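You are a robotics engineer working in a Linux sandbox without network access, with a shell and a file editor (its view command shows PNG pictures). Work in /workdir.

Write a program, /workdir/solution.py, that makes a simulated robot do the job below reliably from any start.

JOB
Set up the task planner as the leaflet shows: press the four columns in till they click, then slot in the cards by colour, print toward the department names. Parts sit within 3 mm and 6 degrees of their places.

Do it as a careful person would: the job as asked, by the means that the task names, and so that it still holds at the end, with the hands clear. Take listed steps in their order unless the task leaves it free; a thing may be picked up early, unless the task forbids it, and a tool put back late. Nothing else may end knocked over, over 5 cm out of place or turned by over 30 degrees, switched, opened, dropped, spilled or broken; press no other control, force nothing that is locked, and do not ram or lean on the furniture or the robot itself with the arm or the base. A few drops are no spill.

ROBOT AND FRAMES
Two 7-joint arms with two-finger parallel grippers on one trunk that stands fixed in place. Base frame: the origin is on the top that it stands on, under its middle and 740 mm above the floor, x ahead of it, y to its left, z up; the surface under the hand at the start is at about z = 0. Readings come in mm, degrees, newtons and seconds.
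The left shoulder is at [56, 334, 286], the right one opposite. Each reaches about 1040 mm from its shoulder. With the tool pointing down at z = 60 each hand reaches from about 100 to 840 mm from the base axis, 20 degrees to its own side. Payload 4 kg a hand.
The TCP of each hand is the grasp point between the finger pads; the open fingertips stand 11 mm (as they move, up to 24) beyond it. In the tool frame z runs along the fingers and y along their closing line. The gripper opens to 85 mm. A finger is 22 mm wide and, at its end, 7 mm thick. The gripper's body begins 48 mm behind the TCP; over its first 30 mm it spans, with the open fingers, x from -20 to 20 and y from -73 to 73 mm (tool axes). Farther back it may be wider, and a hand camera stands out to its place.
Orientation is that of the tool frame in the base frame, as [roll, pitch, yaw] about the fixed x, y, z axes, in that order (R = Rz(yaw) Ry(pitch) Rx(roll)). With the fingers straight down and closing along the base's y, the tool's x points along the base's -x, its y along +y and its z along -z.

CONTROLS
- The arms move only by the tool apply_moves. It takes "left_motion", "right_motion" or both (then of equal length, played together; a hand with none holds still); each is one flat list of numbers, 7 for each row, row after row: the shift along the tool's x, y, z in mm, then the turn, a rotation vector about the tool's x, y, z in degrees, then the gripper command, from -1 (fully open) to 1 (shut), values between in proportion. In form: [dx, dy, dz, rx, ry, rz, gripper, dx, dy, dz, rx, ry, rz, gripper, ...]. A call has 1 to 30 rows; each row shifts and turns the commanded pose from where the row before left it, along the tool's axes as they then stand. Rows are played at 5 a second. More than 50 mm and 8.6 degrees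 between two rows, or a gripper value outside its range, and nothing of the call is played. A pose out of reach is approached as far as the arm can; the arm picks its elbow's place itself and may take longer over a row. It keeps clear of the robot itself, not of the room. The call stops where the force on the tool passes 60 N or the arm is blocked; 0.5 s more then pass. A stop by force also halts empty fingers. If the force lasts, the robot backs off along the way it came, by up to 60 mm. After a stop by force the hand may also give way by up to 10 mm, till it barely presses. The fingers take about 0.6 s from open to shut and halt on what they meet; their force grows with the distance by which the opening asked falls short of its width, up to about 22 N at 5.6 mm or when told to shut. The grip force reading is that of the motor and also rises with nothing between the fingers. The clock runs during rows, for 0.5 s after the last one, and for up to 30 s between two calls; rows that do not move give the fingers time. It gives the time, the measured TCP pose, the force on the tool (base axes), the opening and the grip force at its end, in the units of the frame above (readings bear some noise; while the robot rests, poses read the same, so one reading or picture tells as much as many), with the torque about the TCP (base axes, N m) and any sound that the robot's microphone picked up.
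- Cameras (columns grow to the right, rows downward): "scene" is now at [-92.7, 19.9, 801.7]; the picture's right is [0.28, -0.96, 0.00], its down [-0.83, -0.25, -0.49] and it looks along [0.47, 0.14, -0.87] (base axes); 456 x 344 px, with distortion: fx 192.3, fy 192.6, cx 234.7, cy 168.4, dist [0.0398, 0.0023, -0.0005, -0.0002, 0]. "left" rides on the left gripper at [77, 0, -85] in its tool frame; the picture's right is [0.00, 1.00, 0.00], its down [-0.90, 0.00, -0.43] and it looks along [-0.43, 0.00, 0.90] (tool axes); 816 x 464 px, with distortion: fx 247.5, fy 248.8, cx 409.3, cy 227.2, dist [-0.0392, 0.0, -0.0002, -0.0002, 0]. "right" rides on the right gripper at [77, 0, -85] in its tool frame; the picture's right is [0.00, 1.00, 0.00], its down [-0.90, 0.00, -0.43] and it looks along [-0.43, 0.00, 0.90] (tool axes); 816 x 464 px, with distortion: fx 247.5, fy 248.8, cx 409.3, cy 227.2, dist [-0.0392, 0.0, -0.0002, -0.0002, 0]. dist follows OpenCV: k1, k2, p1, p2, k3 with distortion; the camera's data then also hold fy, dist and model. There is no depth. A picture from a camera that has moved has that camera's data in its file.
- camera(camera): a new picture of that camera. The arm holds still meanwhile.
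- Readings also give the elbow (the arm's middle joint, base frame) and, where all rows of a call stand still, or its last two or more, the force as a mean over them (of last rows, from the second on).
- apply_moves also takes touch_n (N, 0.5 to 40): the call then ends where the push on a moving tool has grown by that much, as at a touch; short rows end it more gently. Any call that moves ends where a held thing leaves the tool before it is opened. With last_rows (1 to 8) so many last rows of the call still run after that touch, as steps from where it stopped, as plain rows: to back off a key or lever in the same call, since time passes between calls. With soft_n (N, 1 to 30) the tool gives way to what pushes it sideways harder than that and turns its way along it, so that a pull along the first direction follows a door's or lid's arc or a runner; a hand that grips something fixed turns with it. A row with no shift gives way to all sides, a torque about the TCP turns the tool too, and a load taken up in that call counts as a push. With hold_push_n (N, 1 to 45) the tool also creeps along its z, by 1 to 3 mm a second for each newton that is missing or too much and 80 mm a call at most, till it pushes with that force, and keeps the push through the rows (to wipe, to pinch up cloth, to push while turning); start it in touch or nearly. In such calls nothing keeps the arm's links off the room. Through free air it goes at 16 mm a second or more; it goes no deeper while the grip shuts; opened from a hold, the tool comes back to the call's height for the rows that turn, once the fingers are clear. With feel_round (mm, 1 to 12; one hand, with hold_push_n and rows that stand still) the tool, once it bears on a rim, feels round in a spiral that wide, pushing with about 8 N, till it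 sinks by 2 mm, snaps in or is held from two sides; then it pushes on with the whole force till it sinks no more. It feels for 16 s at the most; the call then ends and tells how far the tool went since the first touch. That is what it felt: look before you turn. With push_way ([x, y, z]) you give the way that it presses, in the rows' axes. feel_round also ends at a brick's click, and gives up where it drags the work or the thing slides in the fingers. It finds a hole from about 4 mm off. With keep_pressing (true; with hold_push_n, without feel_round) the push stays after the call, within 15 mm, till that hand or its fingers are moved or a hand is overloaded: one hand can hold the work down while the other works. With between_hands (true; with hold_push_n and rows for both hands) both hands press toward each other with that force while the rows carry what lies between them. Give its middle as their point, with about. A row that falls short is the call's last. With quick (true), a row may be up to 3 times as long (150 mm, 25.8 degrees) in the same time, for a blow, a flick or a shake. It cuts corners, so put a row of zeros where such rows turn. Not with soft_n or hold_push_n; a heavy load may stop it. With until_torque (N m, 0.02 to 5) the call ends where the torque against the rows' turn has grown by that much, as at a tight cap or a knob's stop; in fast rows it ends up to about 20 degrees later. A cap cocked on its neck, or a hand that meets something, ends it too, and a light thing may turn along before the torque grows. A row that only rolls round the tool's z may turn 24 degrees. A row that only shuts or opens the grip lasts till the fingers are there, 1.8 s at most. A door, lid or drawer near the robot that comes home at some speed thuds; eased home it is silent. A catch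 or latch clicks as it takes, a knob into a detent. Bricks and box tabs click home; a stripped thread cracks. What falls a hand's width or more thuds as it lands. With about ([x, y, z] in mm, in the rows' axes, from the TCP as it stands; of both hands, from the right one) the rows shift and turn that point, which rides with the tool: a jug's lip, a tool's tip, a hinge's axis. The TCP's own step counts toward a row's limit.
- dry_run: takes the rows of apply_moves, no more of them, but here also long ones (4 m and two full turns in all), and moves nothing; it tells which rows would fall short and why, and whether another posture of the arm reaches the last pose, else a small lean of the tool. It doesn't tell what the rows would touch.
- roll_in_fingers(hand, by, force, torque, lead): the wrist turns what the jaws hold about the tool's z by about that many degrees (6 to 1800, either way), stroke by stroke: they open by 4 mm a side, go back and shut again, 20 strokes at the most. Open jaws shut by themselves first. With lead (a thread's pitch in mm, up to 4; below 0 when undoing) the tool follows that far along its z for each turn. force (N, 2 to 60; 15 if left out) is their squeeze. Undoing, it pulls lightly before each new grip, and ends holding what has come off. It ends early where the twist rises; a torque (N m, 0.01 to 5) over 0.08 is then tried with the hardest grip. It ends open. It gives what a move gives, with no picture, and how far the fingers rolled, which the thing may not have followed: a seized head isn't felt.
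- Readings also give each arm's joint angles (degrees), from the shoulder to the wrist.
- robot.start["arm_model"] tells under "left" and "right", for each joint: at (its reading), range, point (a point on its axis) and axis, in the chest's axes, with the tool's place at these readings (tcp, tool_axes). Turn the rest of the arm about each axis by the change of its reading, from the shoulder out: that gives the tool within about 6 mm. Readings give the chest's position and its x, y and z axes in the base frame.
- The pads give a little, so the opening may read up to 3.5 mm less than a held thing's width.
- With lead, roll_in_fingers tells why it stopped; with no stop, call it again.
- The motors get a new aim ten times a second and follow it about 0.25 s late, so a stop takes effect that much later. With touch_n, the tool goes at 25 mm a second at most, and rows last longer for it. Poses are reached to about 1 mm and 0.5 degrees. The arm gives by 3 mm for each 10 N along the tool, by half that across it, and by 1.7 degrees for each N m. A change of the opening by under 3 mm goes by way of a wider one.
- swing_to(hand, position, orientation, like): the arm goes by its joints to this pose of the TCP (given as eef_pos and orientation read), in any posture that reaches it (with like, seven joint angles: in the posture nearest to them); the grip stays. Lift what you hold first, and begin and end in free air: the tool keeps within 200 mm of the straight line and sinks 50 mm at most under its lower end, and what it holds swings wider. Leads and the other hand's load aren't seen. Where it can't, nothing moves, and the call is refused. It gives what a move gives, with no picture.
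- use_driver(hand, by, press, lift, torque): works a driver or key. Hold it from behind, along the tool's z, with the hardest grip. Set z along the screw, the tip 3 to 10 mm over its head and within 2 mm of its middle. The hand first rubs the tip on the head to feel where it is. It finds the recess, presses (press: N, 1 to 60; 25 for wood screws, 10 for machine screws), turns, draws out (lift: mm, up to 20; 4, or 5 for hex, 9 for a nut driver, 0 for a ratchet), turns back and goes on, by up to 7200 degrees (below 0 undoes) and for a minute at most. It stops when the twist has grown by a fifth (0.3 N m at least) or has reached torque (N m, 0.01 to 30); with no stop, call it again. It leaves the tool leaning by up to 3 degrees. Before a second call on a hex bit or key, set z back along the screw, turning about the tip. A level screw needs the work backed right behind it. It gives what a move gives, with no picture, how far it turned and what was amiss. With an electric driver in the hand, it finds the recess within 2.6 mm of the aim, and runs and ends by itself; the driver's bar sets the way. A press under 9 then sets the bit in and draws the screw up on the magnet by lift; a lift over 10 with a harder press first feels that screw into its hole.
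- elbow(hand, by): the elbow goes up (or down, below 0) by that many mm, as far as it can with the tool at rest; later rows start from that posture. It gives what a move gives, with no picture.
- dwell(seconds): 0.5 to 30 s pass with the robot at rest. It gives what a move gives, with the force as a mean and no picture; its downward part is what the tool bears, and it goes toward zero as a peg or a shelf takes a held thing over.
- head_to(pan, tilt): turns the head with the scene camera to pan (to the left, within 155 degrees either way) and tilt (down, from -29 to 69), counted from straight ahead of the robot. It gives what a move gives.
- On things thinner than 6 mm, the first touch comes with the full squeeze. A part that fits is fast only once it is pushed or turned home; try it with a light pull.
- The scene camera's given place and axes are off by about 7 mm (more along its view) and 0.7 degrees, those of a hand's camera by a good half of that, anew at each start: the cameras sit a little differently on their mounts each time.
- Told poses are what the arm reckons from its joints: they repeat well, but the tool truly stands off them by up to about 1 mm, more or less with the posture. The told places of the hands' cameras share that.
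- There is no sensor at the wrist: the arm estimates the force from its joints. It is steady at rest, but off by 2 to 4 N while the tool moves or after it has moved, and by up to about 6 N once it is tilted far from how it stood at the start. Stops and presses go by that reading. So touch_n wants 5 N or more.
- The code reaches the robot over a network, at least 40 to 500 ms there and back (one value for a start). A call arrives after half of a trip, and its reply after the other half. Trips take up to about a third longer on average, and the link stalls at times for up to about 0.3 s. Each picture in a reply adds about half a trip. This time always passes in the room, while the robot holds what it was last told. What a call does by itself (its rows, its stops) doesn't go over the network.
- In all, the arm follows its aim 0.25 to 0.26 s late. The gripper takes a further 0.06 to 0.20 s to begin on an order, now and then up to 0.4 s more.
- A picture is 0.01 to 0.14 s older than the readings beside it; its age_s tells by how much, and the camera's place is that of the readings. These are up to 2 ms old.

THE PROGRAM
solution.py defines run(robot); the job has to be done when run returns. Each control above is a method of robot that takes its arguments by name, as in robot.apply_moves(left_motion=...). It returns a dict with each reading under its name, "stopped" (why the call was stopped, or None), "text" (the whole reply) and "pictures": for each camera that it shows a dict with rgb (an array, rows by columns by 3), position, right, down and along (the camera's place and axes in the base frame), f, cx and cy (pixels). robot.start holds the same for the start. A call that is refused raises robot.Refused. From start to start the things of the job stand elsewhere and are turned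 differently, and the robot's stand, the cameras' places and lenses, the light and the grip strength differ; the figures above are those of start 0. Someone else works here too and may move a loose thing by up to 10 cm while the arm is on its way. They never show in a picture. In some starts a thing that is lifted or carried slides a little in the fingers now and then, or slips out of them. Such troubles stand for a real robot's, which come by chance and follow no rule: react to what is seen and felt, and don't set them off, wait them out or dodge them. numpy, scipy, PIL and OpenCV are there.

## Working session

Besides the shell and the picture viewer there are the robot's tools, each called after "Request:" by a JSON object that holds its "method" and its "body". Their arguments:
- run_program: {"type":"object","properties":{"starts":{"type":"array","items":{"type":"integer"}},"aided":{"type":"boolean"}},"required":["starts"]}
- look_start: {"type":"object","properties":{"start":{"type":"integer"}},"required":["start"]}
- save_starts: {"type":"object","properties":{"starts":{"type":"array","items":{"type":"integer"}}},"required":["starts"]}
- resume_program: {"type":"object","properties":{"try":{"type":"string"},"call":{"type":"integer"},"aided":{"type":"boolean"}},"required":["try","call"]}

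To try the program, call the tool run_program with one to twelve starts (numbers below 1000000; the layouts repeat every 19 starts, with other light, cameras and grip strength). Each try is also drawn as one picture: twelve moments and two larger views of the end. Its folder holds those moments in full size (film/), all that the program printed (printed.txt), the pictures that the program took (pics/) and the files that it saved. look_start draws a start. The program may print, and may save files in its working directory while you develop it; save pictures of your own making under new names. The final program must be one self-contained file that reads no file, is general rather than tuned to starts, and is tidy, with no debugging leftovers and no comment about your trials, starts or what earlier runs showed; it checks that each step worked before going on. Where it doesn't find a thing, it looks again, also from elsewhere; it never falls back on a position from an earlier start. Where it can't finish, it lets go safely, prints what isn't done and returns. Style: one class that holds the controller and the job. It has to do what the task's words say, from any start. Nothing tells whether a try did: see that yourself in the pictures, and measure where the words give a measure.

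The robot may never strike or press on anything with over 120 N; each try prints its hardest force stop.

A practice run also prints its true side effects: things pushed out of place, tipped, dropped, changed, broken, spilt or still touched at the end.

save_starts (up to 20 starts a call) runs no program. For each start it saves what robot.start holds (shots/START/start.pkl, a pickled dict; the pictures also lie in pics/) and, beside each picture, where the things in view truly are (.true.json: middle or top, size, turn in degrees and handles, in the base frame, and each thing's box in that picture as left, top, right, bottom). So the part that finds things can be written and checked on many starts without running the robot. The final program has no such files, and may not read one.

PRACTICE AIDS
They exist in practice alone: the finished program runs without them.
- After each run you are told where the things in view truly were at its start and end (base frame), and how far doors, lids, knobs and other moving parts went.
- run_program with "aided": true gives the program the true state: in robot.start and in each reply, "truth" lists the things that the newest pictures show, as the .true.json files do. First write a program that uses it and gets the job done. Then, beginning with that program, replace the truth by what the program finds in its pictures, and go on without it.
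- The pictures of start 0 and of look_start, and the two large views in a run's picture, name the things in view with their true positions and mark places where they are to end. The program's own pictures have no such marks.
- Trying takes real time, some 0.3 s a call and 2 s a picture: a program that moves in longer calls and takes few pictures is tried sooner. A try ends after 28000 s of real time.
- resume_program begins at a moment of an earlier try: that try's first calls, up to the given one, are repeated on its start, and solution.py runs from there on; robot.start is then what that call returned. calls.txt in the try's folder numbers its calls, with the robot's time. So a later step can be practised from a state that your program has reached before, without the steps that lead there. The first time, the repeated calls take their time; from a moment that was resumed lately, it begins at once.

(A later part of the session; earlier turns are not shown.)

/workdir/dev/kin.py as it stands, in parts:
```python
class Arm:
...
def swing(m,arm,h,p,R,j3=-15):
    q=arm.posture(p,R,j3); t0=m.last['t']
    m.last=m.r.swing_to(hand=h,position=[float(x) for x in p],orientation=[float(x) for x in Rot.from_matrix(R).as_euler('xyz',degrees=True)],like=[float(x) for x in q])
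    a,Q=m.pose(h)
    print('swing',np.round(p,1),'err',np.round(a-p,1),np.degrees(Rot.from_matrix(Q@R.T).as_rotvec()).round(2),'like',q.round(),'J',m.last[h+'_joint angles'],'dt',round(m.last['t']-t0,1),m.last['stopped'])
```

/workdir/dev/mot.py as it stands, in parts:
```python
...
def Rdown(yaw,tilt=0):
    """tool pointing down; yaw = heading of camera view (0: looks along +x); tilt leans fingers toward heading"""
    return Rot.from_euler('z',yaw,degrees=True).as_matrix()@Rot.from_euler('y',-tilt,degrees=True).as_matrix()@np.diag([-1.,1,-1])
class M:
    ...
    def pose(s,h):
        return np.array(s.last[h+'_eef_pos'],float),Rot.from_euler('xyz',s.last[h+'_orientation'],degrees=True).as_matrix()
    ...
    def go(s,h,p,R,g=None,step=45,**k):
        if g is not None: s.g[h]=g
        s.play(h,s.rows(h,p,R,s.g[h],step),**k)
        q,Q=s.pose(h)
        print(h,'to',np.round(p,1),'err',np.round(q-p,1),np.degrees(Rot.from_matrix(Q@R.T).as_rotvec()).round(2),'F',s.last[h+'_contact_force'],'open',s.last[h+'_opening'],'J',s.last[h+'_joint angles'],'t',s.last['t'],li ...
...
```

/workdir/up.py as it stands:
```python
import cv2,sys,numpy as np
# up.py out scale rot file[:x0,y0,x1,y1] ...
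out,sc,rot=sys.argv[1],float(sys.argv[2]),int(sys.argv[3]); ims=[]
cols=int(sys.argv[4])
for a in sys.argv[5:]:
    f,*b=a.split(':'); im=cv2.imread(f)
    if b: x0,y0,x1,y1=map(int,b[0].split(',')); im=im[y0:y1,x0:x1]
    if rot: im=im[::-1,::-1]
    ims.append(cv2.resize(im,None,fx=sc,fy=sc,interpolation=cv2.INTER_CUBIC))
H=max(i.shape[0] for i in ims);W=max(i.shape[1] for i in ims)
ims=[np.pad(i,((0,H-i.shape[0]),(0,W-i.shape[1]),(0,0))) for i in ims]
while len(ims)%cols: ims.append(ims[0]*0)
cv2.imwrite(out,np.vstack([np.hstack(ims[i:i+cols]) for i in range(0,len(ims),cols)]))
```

View /workdir/v/a.png

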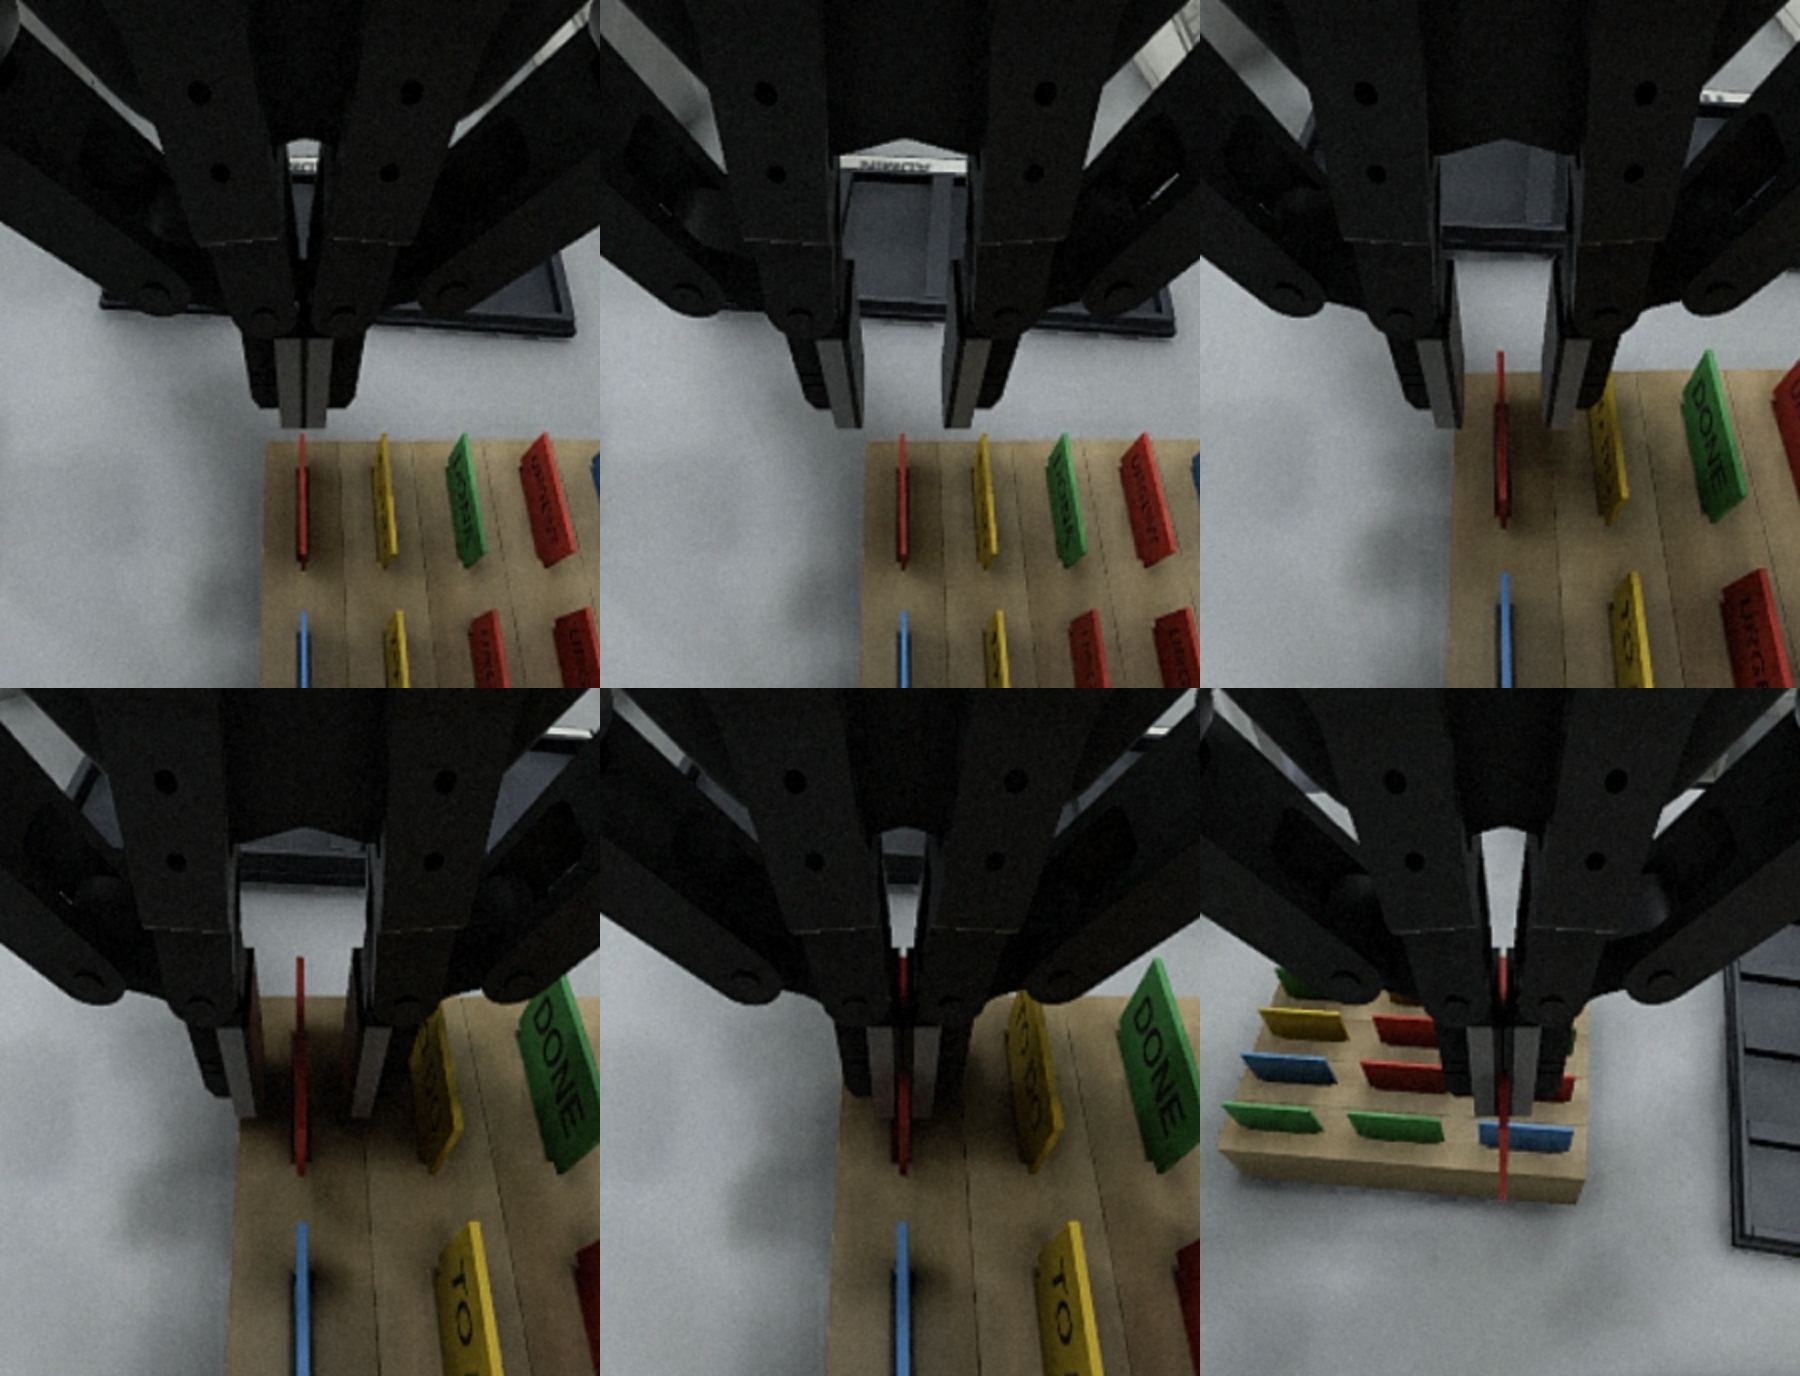

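View /workdir/v/b.png

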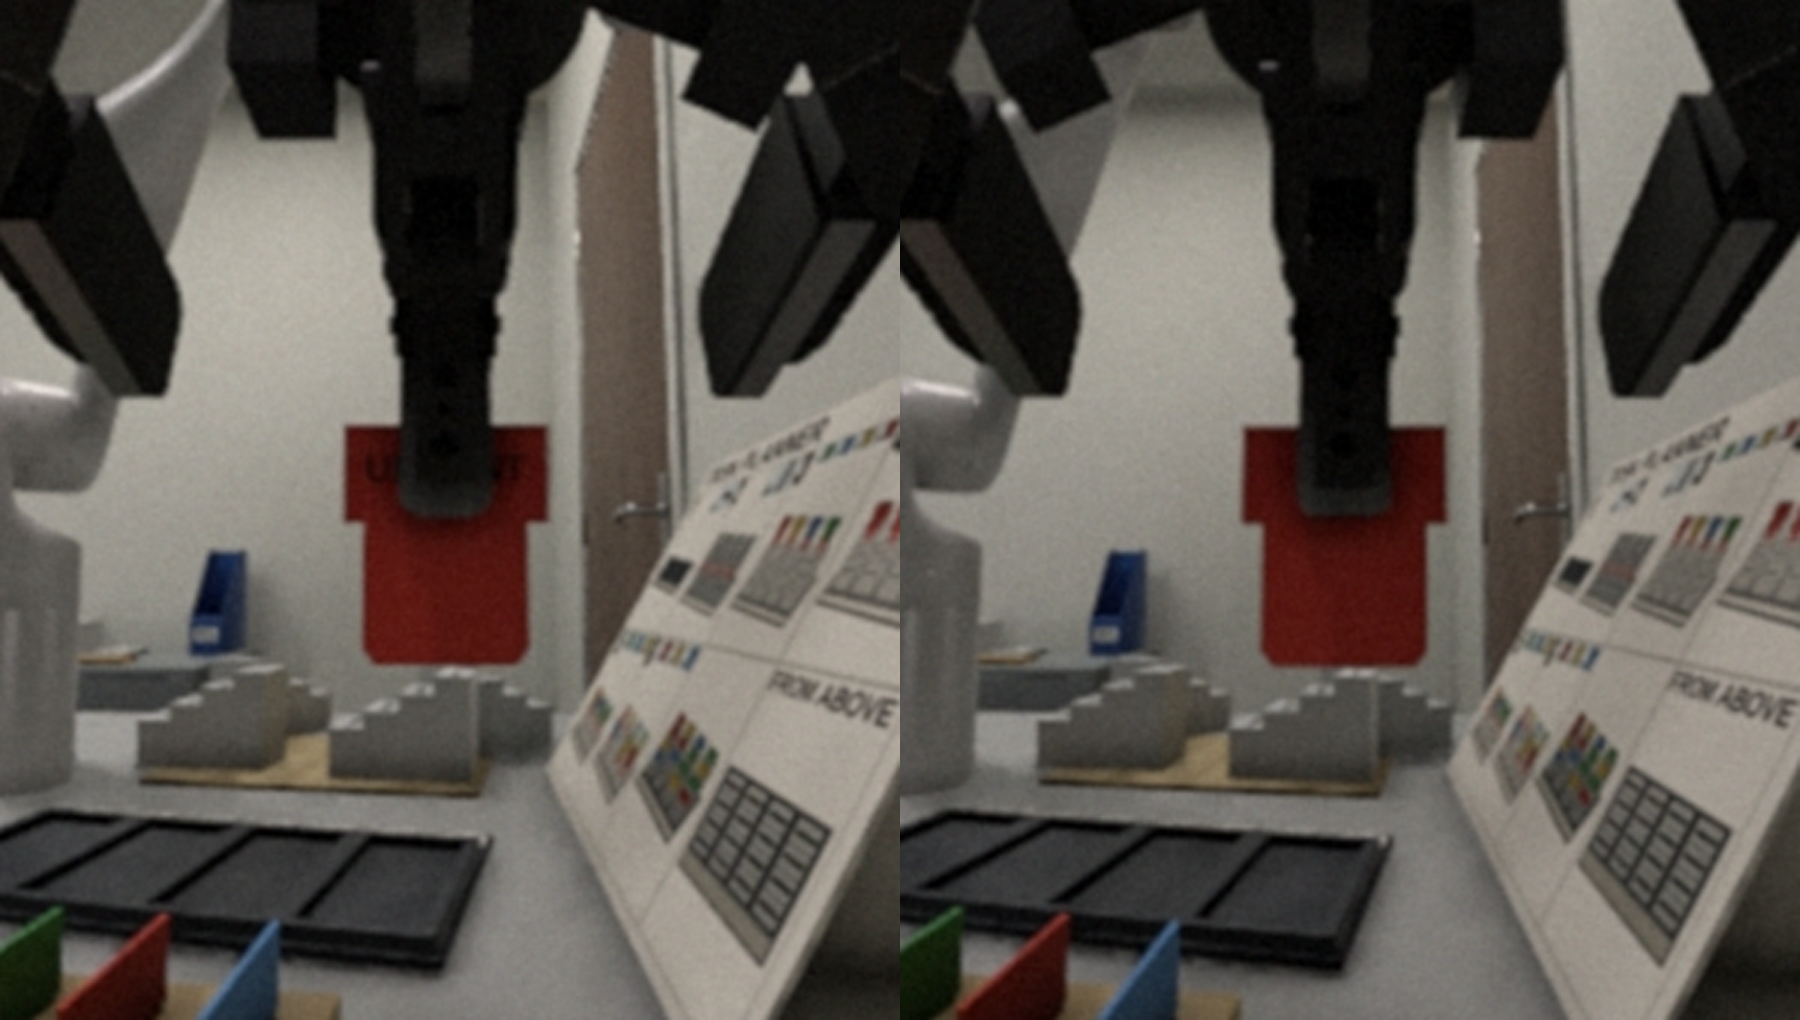

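```bash
cd /workdir; cat > dev/e3.py <<'E'
np.set_printoptions(suppress=True,precision=2,linewidth=200)
def run(robot):
    m=M(robot); A=Arm(robot.start,'left'); h='left'
    T=robot.start['truth']; base=[t for t in T if 'base' in t['name']][0]; bx,by,_=base['centre']
    ry=np.mean([t['centre'][1] for t in T if 'card' in t['name']])
    log=[]
    def shot(tag):
        p=m.shot(h); log.append(dict(tag=tag,pic=p,pos=m.last['left_eef_pos'],ori=m.last['left_orientation'],opening=m.last['left_opening'],J=m.last['left_joint angles']))
    import io,contextlib
    with contextlib.redirect_stdout(io.StringIO()) as f:
        p,R=m.pose('right'); m.go('right',[p[0]-30,p[1],340],R); m.go('right',[300,-450,340],Rdown(-30))
        p,R=m.pose(h); m.go(h,[380,p[1],300],R)
        swing(m,A,h,[290,-150,260],Rdown(90)); shot('survey')
        for y in (20,190,360,530,700,870):
            if y>ry+900: break
            m.go(h,[290,y,260],Rdown(90)); shot('survey')
        for yaw in (90,180,270,0):
            swing(m,A,h,[bx,by,170],Rdown(yaw)); shot('cal')
        m.go(h,[380,ry+300,230],Rdown(0,35)); shot('leaflet')
    open('log.txt','w').write(f.getvalue())
    pickle.dump(dict(log=log,truth=T),open('log.pkl','wb'))
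E
cat dev/mot.py dev/kin.py dev/e3.py > solution.py
```

```text
(no output)
```

Request:
{"method": "run_program", "body": {"starts": [0,4,13], "aided": true}}

```text
start 0: the program ran to its end; ended at 65 s after 25 calls; force stops 0; side effects: none; picture: runs/005_start0/film.png
truly, at the start (base frame, mm): planner base middle [286.0, 140.0, 8.0], turned 170.0 degrees; red planner card middle [296.0, -151.0, 36.0], turned -96.0 degrees; yellow planner card middle [224.0, -215.0, 36.0], turned -96.0 degrees; blue planner card middle [369.0, -88.0, 36.0], turned -96.0 degrees; green planner card middle [257.0, -218.0, 36.0], turned -96.0 degrees; red planner card middle [238.0, -75.0, 36.0], turned -96.0 degrees; red planner card middle [329.0, -155.0, 36.0], turned -96.0 degrees; green planner card middle [355.0, -228.0, 36.0], turned -96.0 degrees; yellow planner card middle [270.0, -79.0, 36.0], turned -96.0 degrees; yellow planner card middle [289.0, -221.0, 36.0], turned -96.0 degrees; blue planner card middle [231.0, -145.0, 36.0], turned -96.0 degrees; green planner card middle [362.0, -158.0, 36.0], turned -96.0 degrees; green planner card middle [303.0, -82.0, 36.0], turned -96.0 degrees; blue planner card middle [322.0, -224.0, 36.0], turned -96.0 degrees; yellow planner card middle [264.0, -148.0, 36.0], turned -96.0 degrees; red planner card middle [336.0, -85.0, 36.0], turned -96.0 degrees
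truly, at the end (base frame, mm): planner base middle [286.0, 140.0, 8.0], turned 170.0 degrees; red planner card middle [296.0, -151.0, 36.0], turned -96.0 degrees; yellow planner card middle [224.0, -215.0, 36.0], turned -96.0 degrees; blue planner card middle [369.0, -88.0, 36.0], turned -96.0 degrees; green planner card middle [257.0, -218.0, 36.0], turned -96.0 degrees; red planner card middle [238.0, -75.0, 36.0], turned -96.0 degrees; red planner card middle [329.0, -155.0, 36.0], turned -96.0 degrees; green planner card middle [355.0, -228.0, 36.0], turned -96.0 degrees; yellow planner card middle [270.0, -79.0, 36.0], turned -96.0 degrees; yellow planner card middle [289.0, -221.0, 36.0], turned -96.0 degrees; blue planner card middle [231.0, -145.0, 36.0], turned -96.0 degrees; green planner card middle [362.0, -158.0, 36.0], turned -96.0 degrees; green planner card middle [303.0, -82.0, 36.0], turned -96.0 degrees; blue planner card middle [322.0, -224.0, 36.0], turned -96.0 degrees; yellow planner card middle [264.0, -148.0, 36.0], turned -96.0 degrees; red planner card middle [336.0, -85.0, 36.0], turned -96.0 degrees

start 4: the program ran to its end; ended at 50 s after 27 calls; force stops 0; side effects: none; picture: runs/005_start4/film.png
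truly, at the start (base frame, mm): planner base middle [210.0, 529.0, 8.0], turned -151.0 degrees; red planner card middle [306.0, 213.0, 36.0], turned -96.0 degrees; yellow planner card middle [232.0, 150.0, 36.0], turned -96.0 degrees; blue planner card middle [379.0, 275.0, 36.0], turned -96.0 degrees; green planner card middle [265.0, 147.0, 36.0], turned -96.0 degrees; red planner card middle [248.0, 289.0, 36.0], turned -96.0 degrees; red planner card middle [339.0, 209.0, 36.0], turned -96.0 degrees; green planner card middle [364.0, 136.0, 36.0], turned -96.0 degrees; yellow planner card middle [281.0, 286.0, 36.0], turned -96.0 degrees; yellow planner card middle [298.0, 143.0, 36.0], turned -96.0 degrees; blue planner card middle [240.0, 220.0, 36.0], turned -96.0 degrees; green planner card middle [371.0, 205.0, 36.0], turned -96.0 degrees; green planner card middle [313.0, 282.0, 36.0], turned -96.0 degrees; blue planner card middle [331.0, 139.0, 36.0], turned -96.0 degrees; yellow planner card middle [273.0, 216.0, 36.0], turned -96.0 degrees; red planner card middle [346.0, 279.0, 36.0], turned -96.0 degrees
truly, at the end (base frame, mm): planner base middle [210.0, 529.0, 8.0], turned -151.0 degrees; red planner card middle [306.0, 213.0, 36.0], turned -96.0 degrees; yellow planner card middle [232.0, 150.0, 36.0], turned -96.0 degrees; blue planner card middle [379.0, 275.0, 36.0], turned -96.0 degrees; green planner card middle [265.0, 147.0, 36.0], turned -96.0 degrees; red planner card middle [248.0, 289.0, 36.0], turned -96.0 degrees; red planner card middle [339.0, 209.0, 36.0], turned -96.0 degrees; green planner card middle [364.0, 136.0, 36.0], turned -96.0 degrees; yellow planner card middle [281.0, 286.0, 36.0], turned -96.0 degrees; yellow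 planner card middle [298.0, 143.0, 36.0], turned -96.0 degrees; blue planner card middle [240.0, 220.0, 36.0], turned -96.0 degrees; green planner card middle [371.0, 205.0, 36.0], turned -96.0 degrees; green planner card middle [313.0, 282.0, 36.0], turned -96.0 degrees; blue planner card middle [331.0, 139.0, 36.0], turned -96.0 degrees; yellow planner card middle [273.0, 216.0, 36.0], turned -96.0 degrees; red planner card middle [346.0, 279.0, 36.0], turned -96.0 degrees

start 13: the program ran to its end; ended at 56 s after 25 calls; force stops 0; side effects: none; picture: runs/005_start13/film.png
truly, at the start (base frame, mm): planner base middle [281.0, 203.0, 8.0], turned -88.0 degrees; red planner card middle [254.0, -74.0, 36.0], turned -86.0 degrees; yellow planner card middle [193.0, -148.0, 36.0], turned -86.0 degrees; blue planner card middle [316.0, 0.0, 36.0], turned -86.0 degrees; green planner card middle [225.0, -146.0, 36.0], turned -86.0 degrees; red planner card middle [184.0, -8.0, 36.0], turned -86.0 degrees; red planner card middle [287.0, -72.0, 36.0], turned -86.0 degrees; green planner card middle [324.0, -139.0, 36.0], turned -86.0 degrees; yellow planner card middle [217.0, -6.0, 36.0], turned -86.0 degrees; yellow planner card middle [258.0, -144.0, 36.0], turned -86.0 degrees; blue planner card middle [188.0, -78.0, 36.0], turned -86.0 degrees; green planner card middle [320.0, -70.0, 36.0], turned -86.0 degrees; green planner card middle [250.0, -4.0, 36.0], turned -86.0 degrees; blue planner card middle [291.0, -141.0, 36.0], turned -86.0 degrees; yellow planner card middle [221.0, -76.0, 36.0], turned -86.0 degrees; red planner card middle [283.0, -2.0, 36.0], turned -86.0 degrees
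truly, at the end (base frame, mm): planner base middle [281.0, 203.0, 8.0], turned -88.0 degrees; red planner card middle [254.0, -74.0, 36.0], turned -86.0 degrees; yellow planner card middle [193.0, -148.0, 36.0], turned -86.0 degrees; blue planner card middle [316.0, 0.0, 36.0], turned -86.0 degrees; green planner card middle [225.0, -146.0, 36.0], turned -86.0 degrees; red planner card middle [184.0, -8.0, 36.0], turned -86.0 degrees; red planner card middle [287.0, -72.0, 36.0], turned -86.0 degrees; green planner card middle [324.0, -139.0, 36.0], turned -86.0 degrees; yellow planner card middle [217.0, -6.0, 36.0], turned -86.0 degrees; yellow planner card middle [258.0, -144.0, 36.0], turned -86.0 degrees; blue planner card middle [188.0, -78.0, 36.0], turned -86.0 degrees; green planner card middle [320.0, -70.0, 36.0], turned -86.0 degrees; green planner card middle [250.0, -4.0, 36.0], turned -86.0 degrees; blue planner card middle [291.0, -141.0, 36.0], turned -86.0 degrees; yellow planner card middle [221.0, -76.0, 36.0], turned -86.0 degrees; red planner card middle [283.0, -2.0, 36.0], turned -86.0 degrees
```

```bash
cd /workdir; for d in $(ls -d runs/* | tail -3); do echo $d; ls $d; cut -c1-170 $d/log.txt; done
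```

```text
runs/005_start0
calls.txt
film
film.png
log.pkl
log.txt
pics
printed.txt
solution.py
right to [422.5 -80.7 340. ] err [-0.5  0.   0.5] [ 0.  -0.1  0.1] F [0.2, 0.4, -0.2] open 85.3 J [15.3, 19.9, -28.0, 78.5, 9.3, 83.8, 137.1] t 1.2 []
right to [ 300 -450  340] err [-0.2  0.1 -0.2] [0.36 0.02 0.1 ] F [0.5, 0.4, -0.2] open 85.3 J [-16.8, -5.8, 9.3, 105.9, 0.6, 80.1, 176.0] t 4.0 []
left to [380.  313.2 300. ] err [-0.7 -0.3  0.3] [ 0.2 -0.1  0. ] F [-0.3, -1.2, 1.7] open 85.3 J [-58.4, 10.4, -70.4, 103.8, 10.5, 72.8, 165.1] t 5.3 []
swing [ 290 -150  260] err [ 0.  -0.3  0.4] [-0.1  0.1 -0.1] like [ 56.  34. -15.  70.   8.  77.  20.] J [55.3, 33.7, -16.2, 70.0, 9.0, 77.4, 19.2] dt 8.4 None
left to [290  20 260] err [-0.6  0.6 -0.2] [-0.1 -0.   0.3] F [-0.5, -1.0, 0.1] open 85.3 J [39.5, 14.3, -17.2, 99.9, 4.5, 66.5, 31.7] t 16.0 []
left to [290 190 260] err [ 0.4 -0.1  0.3] [-0.1  0.  -0.3] F [0.4, -0.9, 0.8] open 85.3 J [21.9, -1.7, -8.7, 117.4, -0.3, 64.1, 59.8] t 18.3 []
left to [290 360 260] err [ 0.6 -1.   1.3] [0.3 0.1 0.1] F [-0.2, -0.5, 0.8] open 85.3 J [7.1, -7.7, 12.4, 122.4, 2.1, 65.2, 94.2] t 21.3 []
left to [290 530 260] err [-0.4  0.6 -0.5] [-0.2  0.1 -0. ] F [0.2, -0.5, 0.2] open 85.3 J [-8.5, 2.6, 34.8, 113.7, -1.8, 64.4, 134.0] t 23.5 []
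left to [290 700 260] err [ 0.  -0.3  0.1] [-0.1 -0.3 -0.1] F [0.0, -0.6, 0.4] open 85.3 J [-29.3, 22.5, 41.8, 92.4, -16.0, 71.1, 164.2] t 25.7 []
swing [286. 140. 170.] err [0.2 0.4 0.5] [ 0.2 -0.  -0.1] like [ 27.  11. -15. 124.   4.  45.  46.] J [29.1, 10.4, -12.4, 124.3, 3.3, 45.8, 46.5] dt 8.3 None
swing [286. 140. 170.] err [ 0.2  0.3 -0.3] [-0.2 -0.1  0.2] like [ 27.  11. -15. 124.   4.  45. -44.] J [28.4, 10.3, -12.9, 124.7, 3.2, 45.1, -43.6] dt 6.1 None
swing [286. 140. 170.] err [-0.1  0.  -0.3] [-0.1 -0.2 -0.1] like [  27.   11.  -15.  124.    4.   45. -134.] J [27.9, 10.4, -13.7, 124.7, 3.5, 45.1, -133.7] dt 6.1 None
swing [286. 140. 170.] err [ 0.1  0.4 -0.1] [ 0.  -0.1  0.1] like [ 27.  11. -15. 124.   4.  46. 136.] J [25.0, 10.7, -17.0, 124.4, 4.4, 45.4, 135.1] dt 15.2 None
left to [380.  148.5 230. ] err [-0.1 -0.2 -0.3] [0.08 0.4  0.06] F [-0.5, -0.5, -0.8] open 85.3 J [36.1, 1.8, -15.6, 133.1, 53.6, 34.3, 85.8] t 63.9 []
runs/005_start13
calls.txt
film
film.png
log.pkl
log.txt
pics
printed.txt
solution.py
right to [345.6  16.3 340. ] err [-0.9  0.1  0.1] [ 0.  -0.1  0.1] F [-0.8, 0.7, -0.2] open 85.2 J [50.5, 18.7, 0.1, 77.6, 0.0, 83.5, 129.6] t 1.0 []
right to [ 300 -450  340] err [-0.3 -0.3  0. ] [0.1  0.17 0.  ] F [-0.9, 0.2, 1.3] open 85.2 J [18.2, -8.6, 38.7, 106.6, 5.5, 80.4, 169.2] t 4.0 []
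left to [380.  533.8 300. ] err [-0.1  0.   0.2] [ 0.  -0.2  0. ] F [-0.7, 0.7, -0.9] open 85.2 J [-2.4, 11.5, 37.3, 97.0, -7.3, 73.8, -139.1] t 5.0 []
swing [ 290 -150  260] err [-0.3  0.   0.4] [ 0.2 -0.  -0.1] like [ 56.  34. -15.  70.   8.  77.  20.] J [55.8, 33.7, -15.6, 70.0, 8.8, 77.6, 19.3] dt 8.7 None
left to [290  20 260] err [ 0.4 -1.  -1.4] [-0.2 -0.1 -0.1] F [-2.1, -0.8, 0.4] open 85.2 J [40.1, 14.4, -16.5, 99.9, 4.5, 66.1, 32.2] t 16.0 []
left to [290 190 260] err [-1.2  0.3  0.7] [-0.3 -0.   0.2] F [-0.5, -0.6, -0.7] open 85.2 J [22.6, -2.0, -8.0, 117.7, -0.5, 64.2, 59.5] t 17.5 []
left to [290 360 260] err [ 0.2 -0.1  0.3] [-0.3  0.1  0.2] F [-2.5, -1.2, -0.4] open 85.2 J [7.6, -7.7, 13.8, 122.6, 1.6, 65.0, 95.1] t 19.0 []
left to [290 530 260] err [0.7 0.4 1.6] [ 0.3 -0.1 -0. ] F [-2.2, 0.4, 0.5] open 85.2 J [-7.4, 2.2, 35.3, 113.6, -1.3, 64.3, 133.2] t 20.6 []
left to [290 700 260] err [0.  0.3 0.7] [ 0.2  0.2 -0.2] F [-0.8, -0.3, -0.1] open 85.2 J [-29.2, 22.5, 41.5, 92.2, -15.3, 71.2, 163.6] t 22.1 []
swing [281. 203. 170.] err [ 0.1  0.1 -0.1] [0.2 0.  0.2] like [ 16.   5. -15. 131.   2.  44.  58.] J [18.4, 5.4, -12.2, 130.5, 1.9, 44.3, 57.9] dt 7.0 None
swing [281. 203. 170.] err [-0.4  0.2 -0.4] [-0.3 -0.   0.1] like [ 16.   5. -15. 131.   2.  44. -32.] J [19.6, 5.2, -10.3, 130.8, 1.0, 43.9, -30.7] dt 5.5 None
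swing [281. 203. 170.] err [-0.3  0.2 -0.6] [-0.1 -0.1  0. ] like [  16.    5.  -15.  131.    2.   44. -122.] J [21.8, 5.1, -8.2, 130.9, 1.0, 43.9, -120.7] dt 5.4 None
swing [281. 203. 170.] err [ 0.   0.  -0.1] [0.1 0.1 0.2] like [-24.  12. -60. 130.  14.  45. 134.] J [-24.3, 12.2, -61.3, 129.4, 15.0, 45.8, 132.7] dt 13.8 None
left to [380.  226.1 230. ] err [0.1 0.2 0.7] [-0.08  0.2  -0.36] F [-2.7, -1.7, -2.0] open 85.2 J [-35.1, -12.6, -56.9, 139.6, 10.8, 15.3, 146.5] t 55.5 []
runs/005_start4
calls.txt
film
film.png
log.pkl
log.txt
pics
printed.txt
solution.py
right to [345.   30.3 340. ] err [-0.1 -0.3  0.2] [ 0.  -0.1  0.1] F [0.5, -0.6, -1.6] open 85.1 J [49.6, 20.4, -3.0, 75.2, 1.1, 84.3, 127.6] t 1.4 []
right to [ 300 -450  340] err [-0.8  0.1  0.2] [-0.09  0.05 -0.  ] F [1.1, -1.6, -1.6] open 85.1 J [16.2, -8.6, 36.8, 106.7, 5.3, 80.3, 169.4] t 4.4 []
left to [380.  487.8 300. ] err [-0.3  0.3  0.2] [-0.  -0.2 -0. ] F [-1.1, 0.1, 0.2] open 85.1 J [13.7, 8.7, 47.0, 100.9, -6.7, 73.0, -145.0] t 5.6 []
swing [ 290 -150  260] err [ 0.  -0.5 -0.1] [ 0.1 -0.2  0.1] like [ 56.  34. -15.  70.   8.  77.  20.] J [55.2, 33.8, -16.8, 70.1, 9.7, 77.5, 18.5] dt 9.1 None
left to [290  20 260] err [ 0.5 -0.8 -0.4] [0.  0.2 0. ] F [-1.0, 0.3, -2.0] open 85.1 J [38.9, 14.7, -18.0, 99.4, 4.7, 66.7, 31.7] t 17.1 []
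left to [290 190 260] err [-0.5  0.7  0.2] [-0.3  0.1  0.1] F [0.2, -0.2, 1.8] open 85.1 J [20.9, -1.8, -9.4, 117.5, -0.7, 64.2, 60.0] t 18.8 []
left to [290 360 260] err [ 0.2 -0.5  0.3] [-0.2 -0.2 -0.1] F [-0.7, -0.5, 0.3] open 85.1 J [6.0, -7.8, 12.1, 122.8, 1.6, 64.7, 95.4] t 20.4 []
left to [290 530 260] err [0.4 0.6 0.9] [ 0.   0.2 -0.2] F [-1.6, 1.3, -1.9] open 85.1 J [-9.1, 2.5, 33.8, 113.4, -1.4, 64.6, 133.7] t 22.1 []
left to [290 700 260] err [ 1.2 -1.7  2.2] [ 0.5 -0.2  0.2] F [-0.2, 1.4, -0.8] open 85.1 J [-28.9, 21.8, 41.2, 92.8, -15.0, 70.5, 162.8] t 24.4 []
left to [290 870 260] err [-0.4  1.2 -0.8] [-0.1 -0.   0.1] F [0.4, -0.5, -0.2] open 85.1 J [-52.1, 43.1, 35.1, 56.3, -23.3, 86.6, 170.7] t 26.2 []
swing [210. 529. 170.] err [0.4 0.5 0.1] [-0.  -0.1 -0.2] like [-95.   7. -45. 131.   7.  44. 135.] J [-91.9, 6.9, -41.6, 130.7, 6.5, 44.2, 136.0] dt 5.3 None
swing [210. 529. 170.] err [ 0.1  0.3 -0.4] [-0.  -0.   0.1] like [-67.   5. -15. 131.   2.  44.  51.] J [-70.1, 4.9, -17.9, 131.3, 2.2, 43.9, 50.7] dt 5.3 None
swing [210. 529. 170.] err [ 0.3 -0.3 -0.2] [0.1 0.  0.1] like [-67.   5. -15. 131.   2.  44. -39.] J [-60.7, 4.4, -8.1, 131.6, 1.1, 44.0, -38.2] dt 5.6 None
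swing [210. 529. 170.] err [-0.1  0.2  0.2] [ 0.1 -0.2  0.1] like [ -67.    5.  -15.  131.    2.   44. -129.] J [-65.7, 4.5, -13.0, 131.5, 1.3, 43.9, -128.3] dt 5.6 None
left to [380.  512.6 230. ] err [ 0.4 -0.3 -1.3] [-0.16  0.5  -0.11] F [-2.0, -1.8, 0.1] open 85.1 J [-65.9, 2.0, -14.4, 133.2, -52.5, 33.5, -86.3] t 49.9 []
```

```bash
cd /workdir; python up.py v/a.png 0.78 1 3 $(ls runs/005_start13/pics/*_left.png | tail -n +2)
```

```text
(no output)
```

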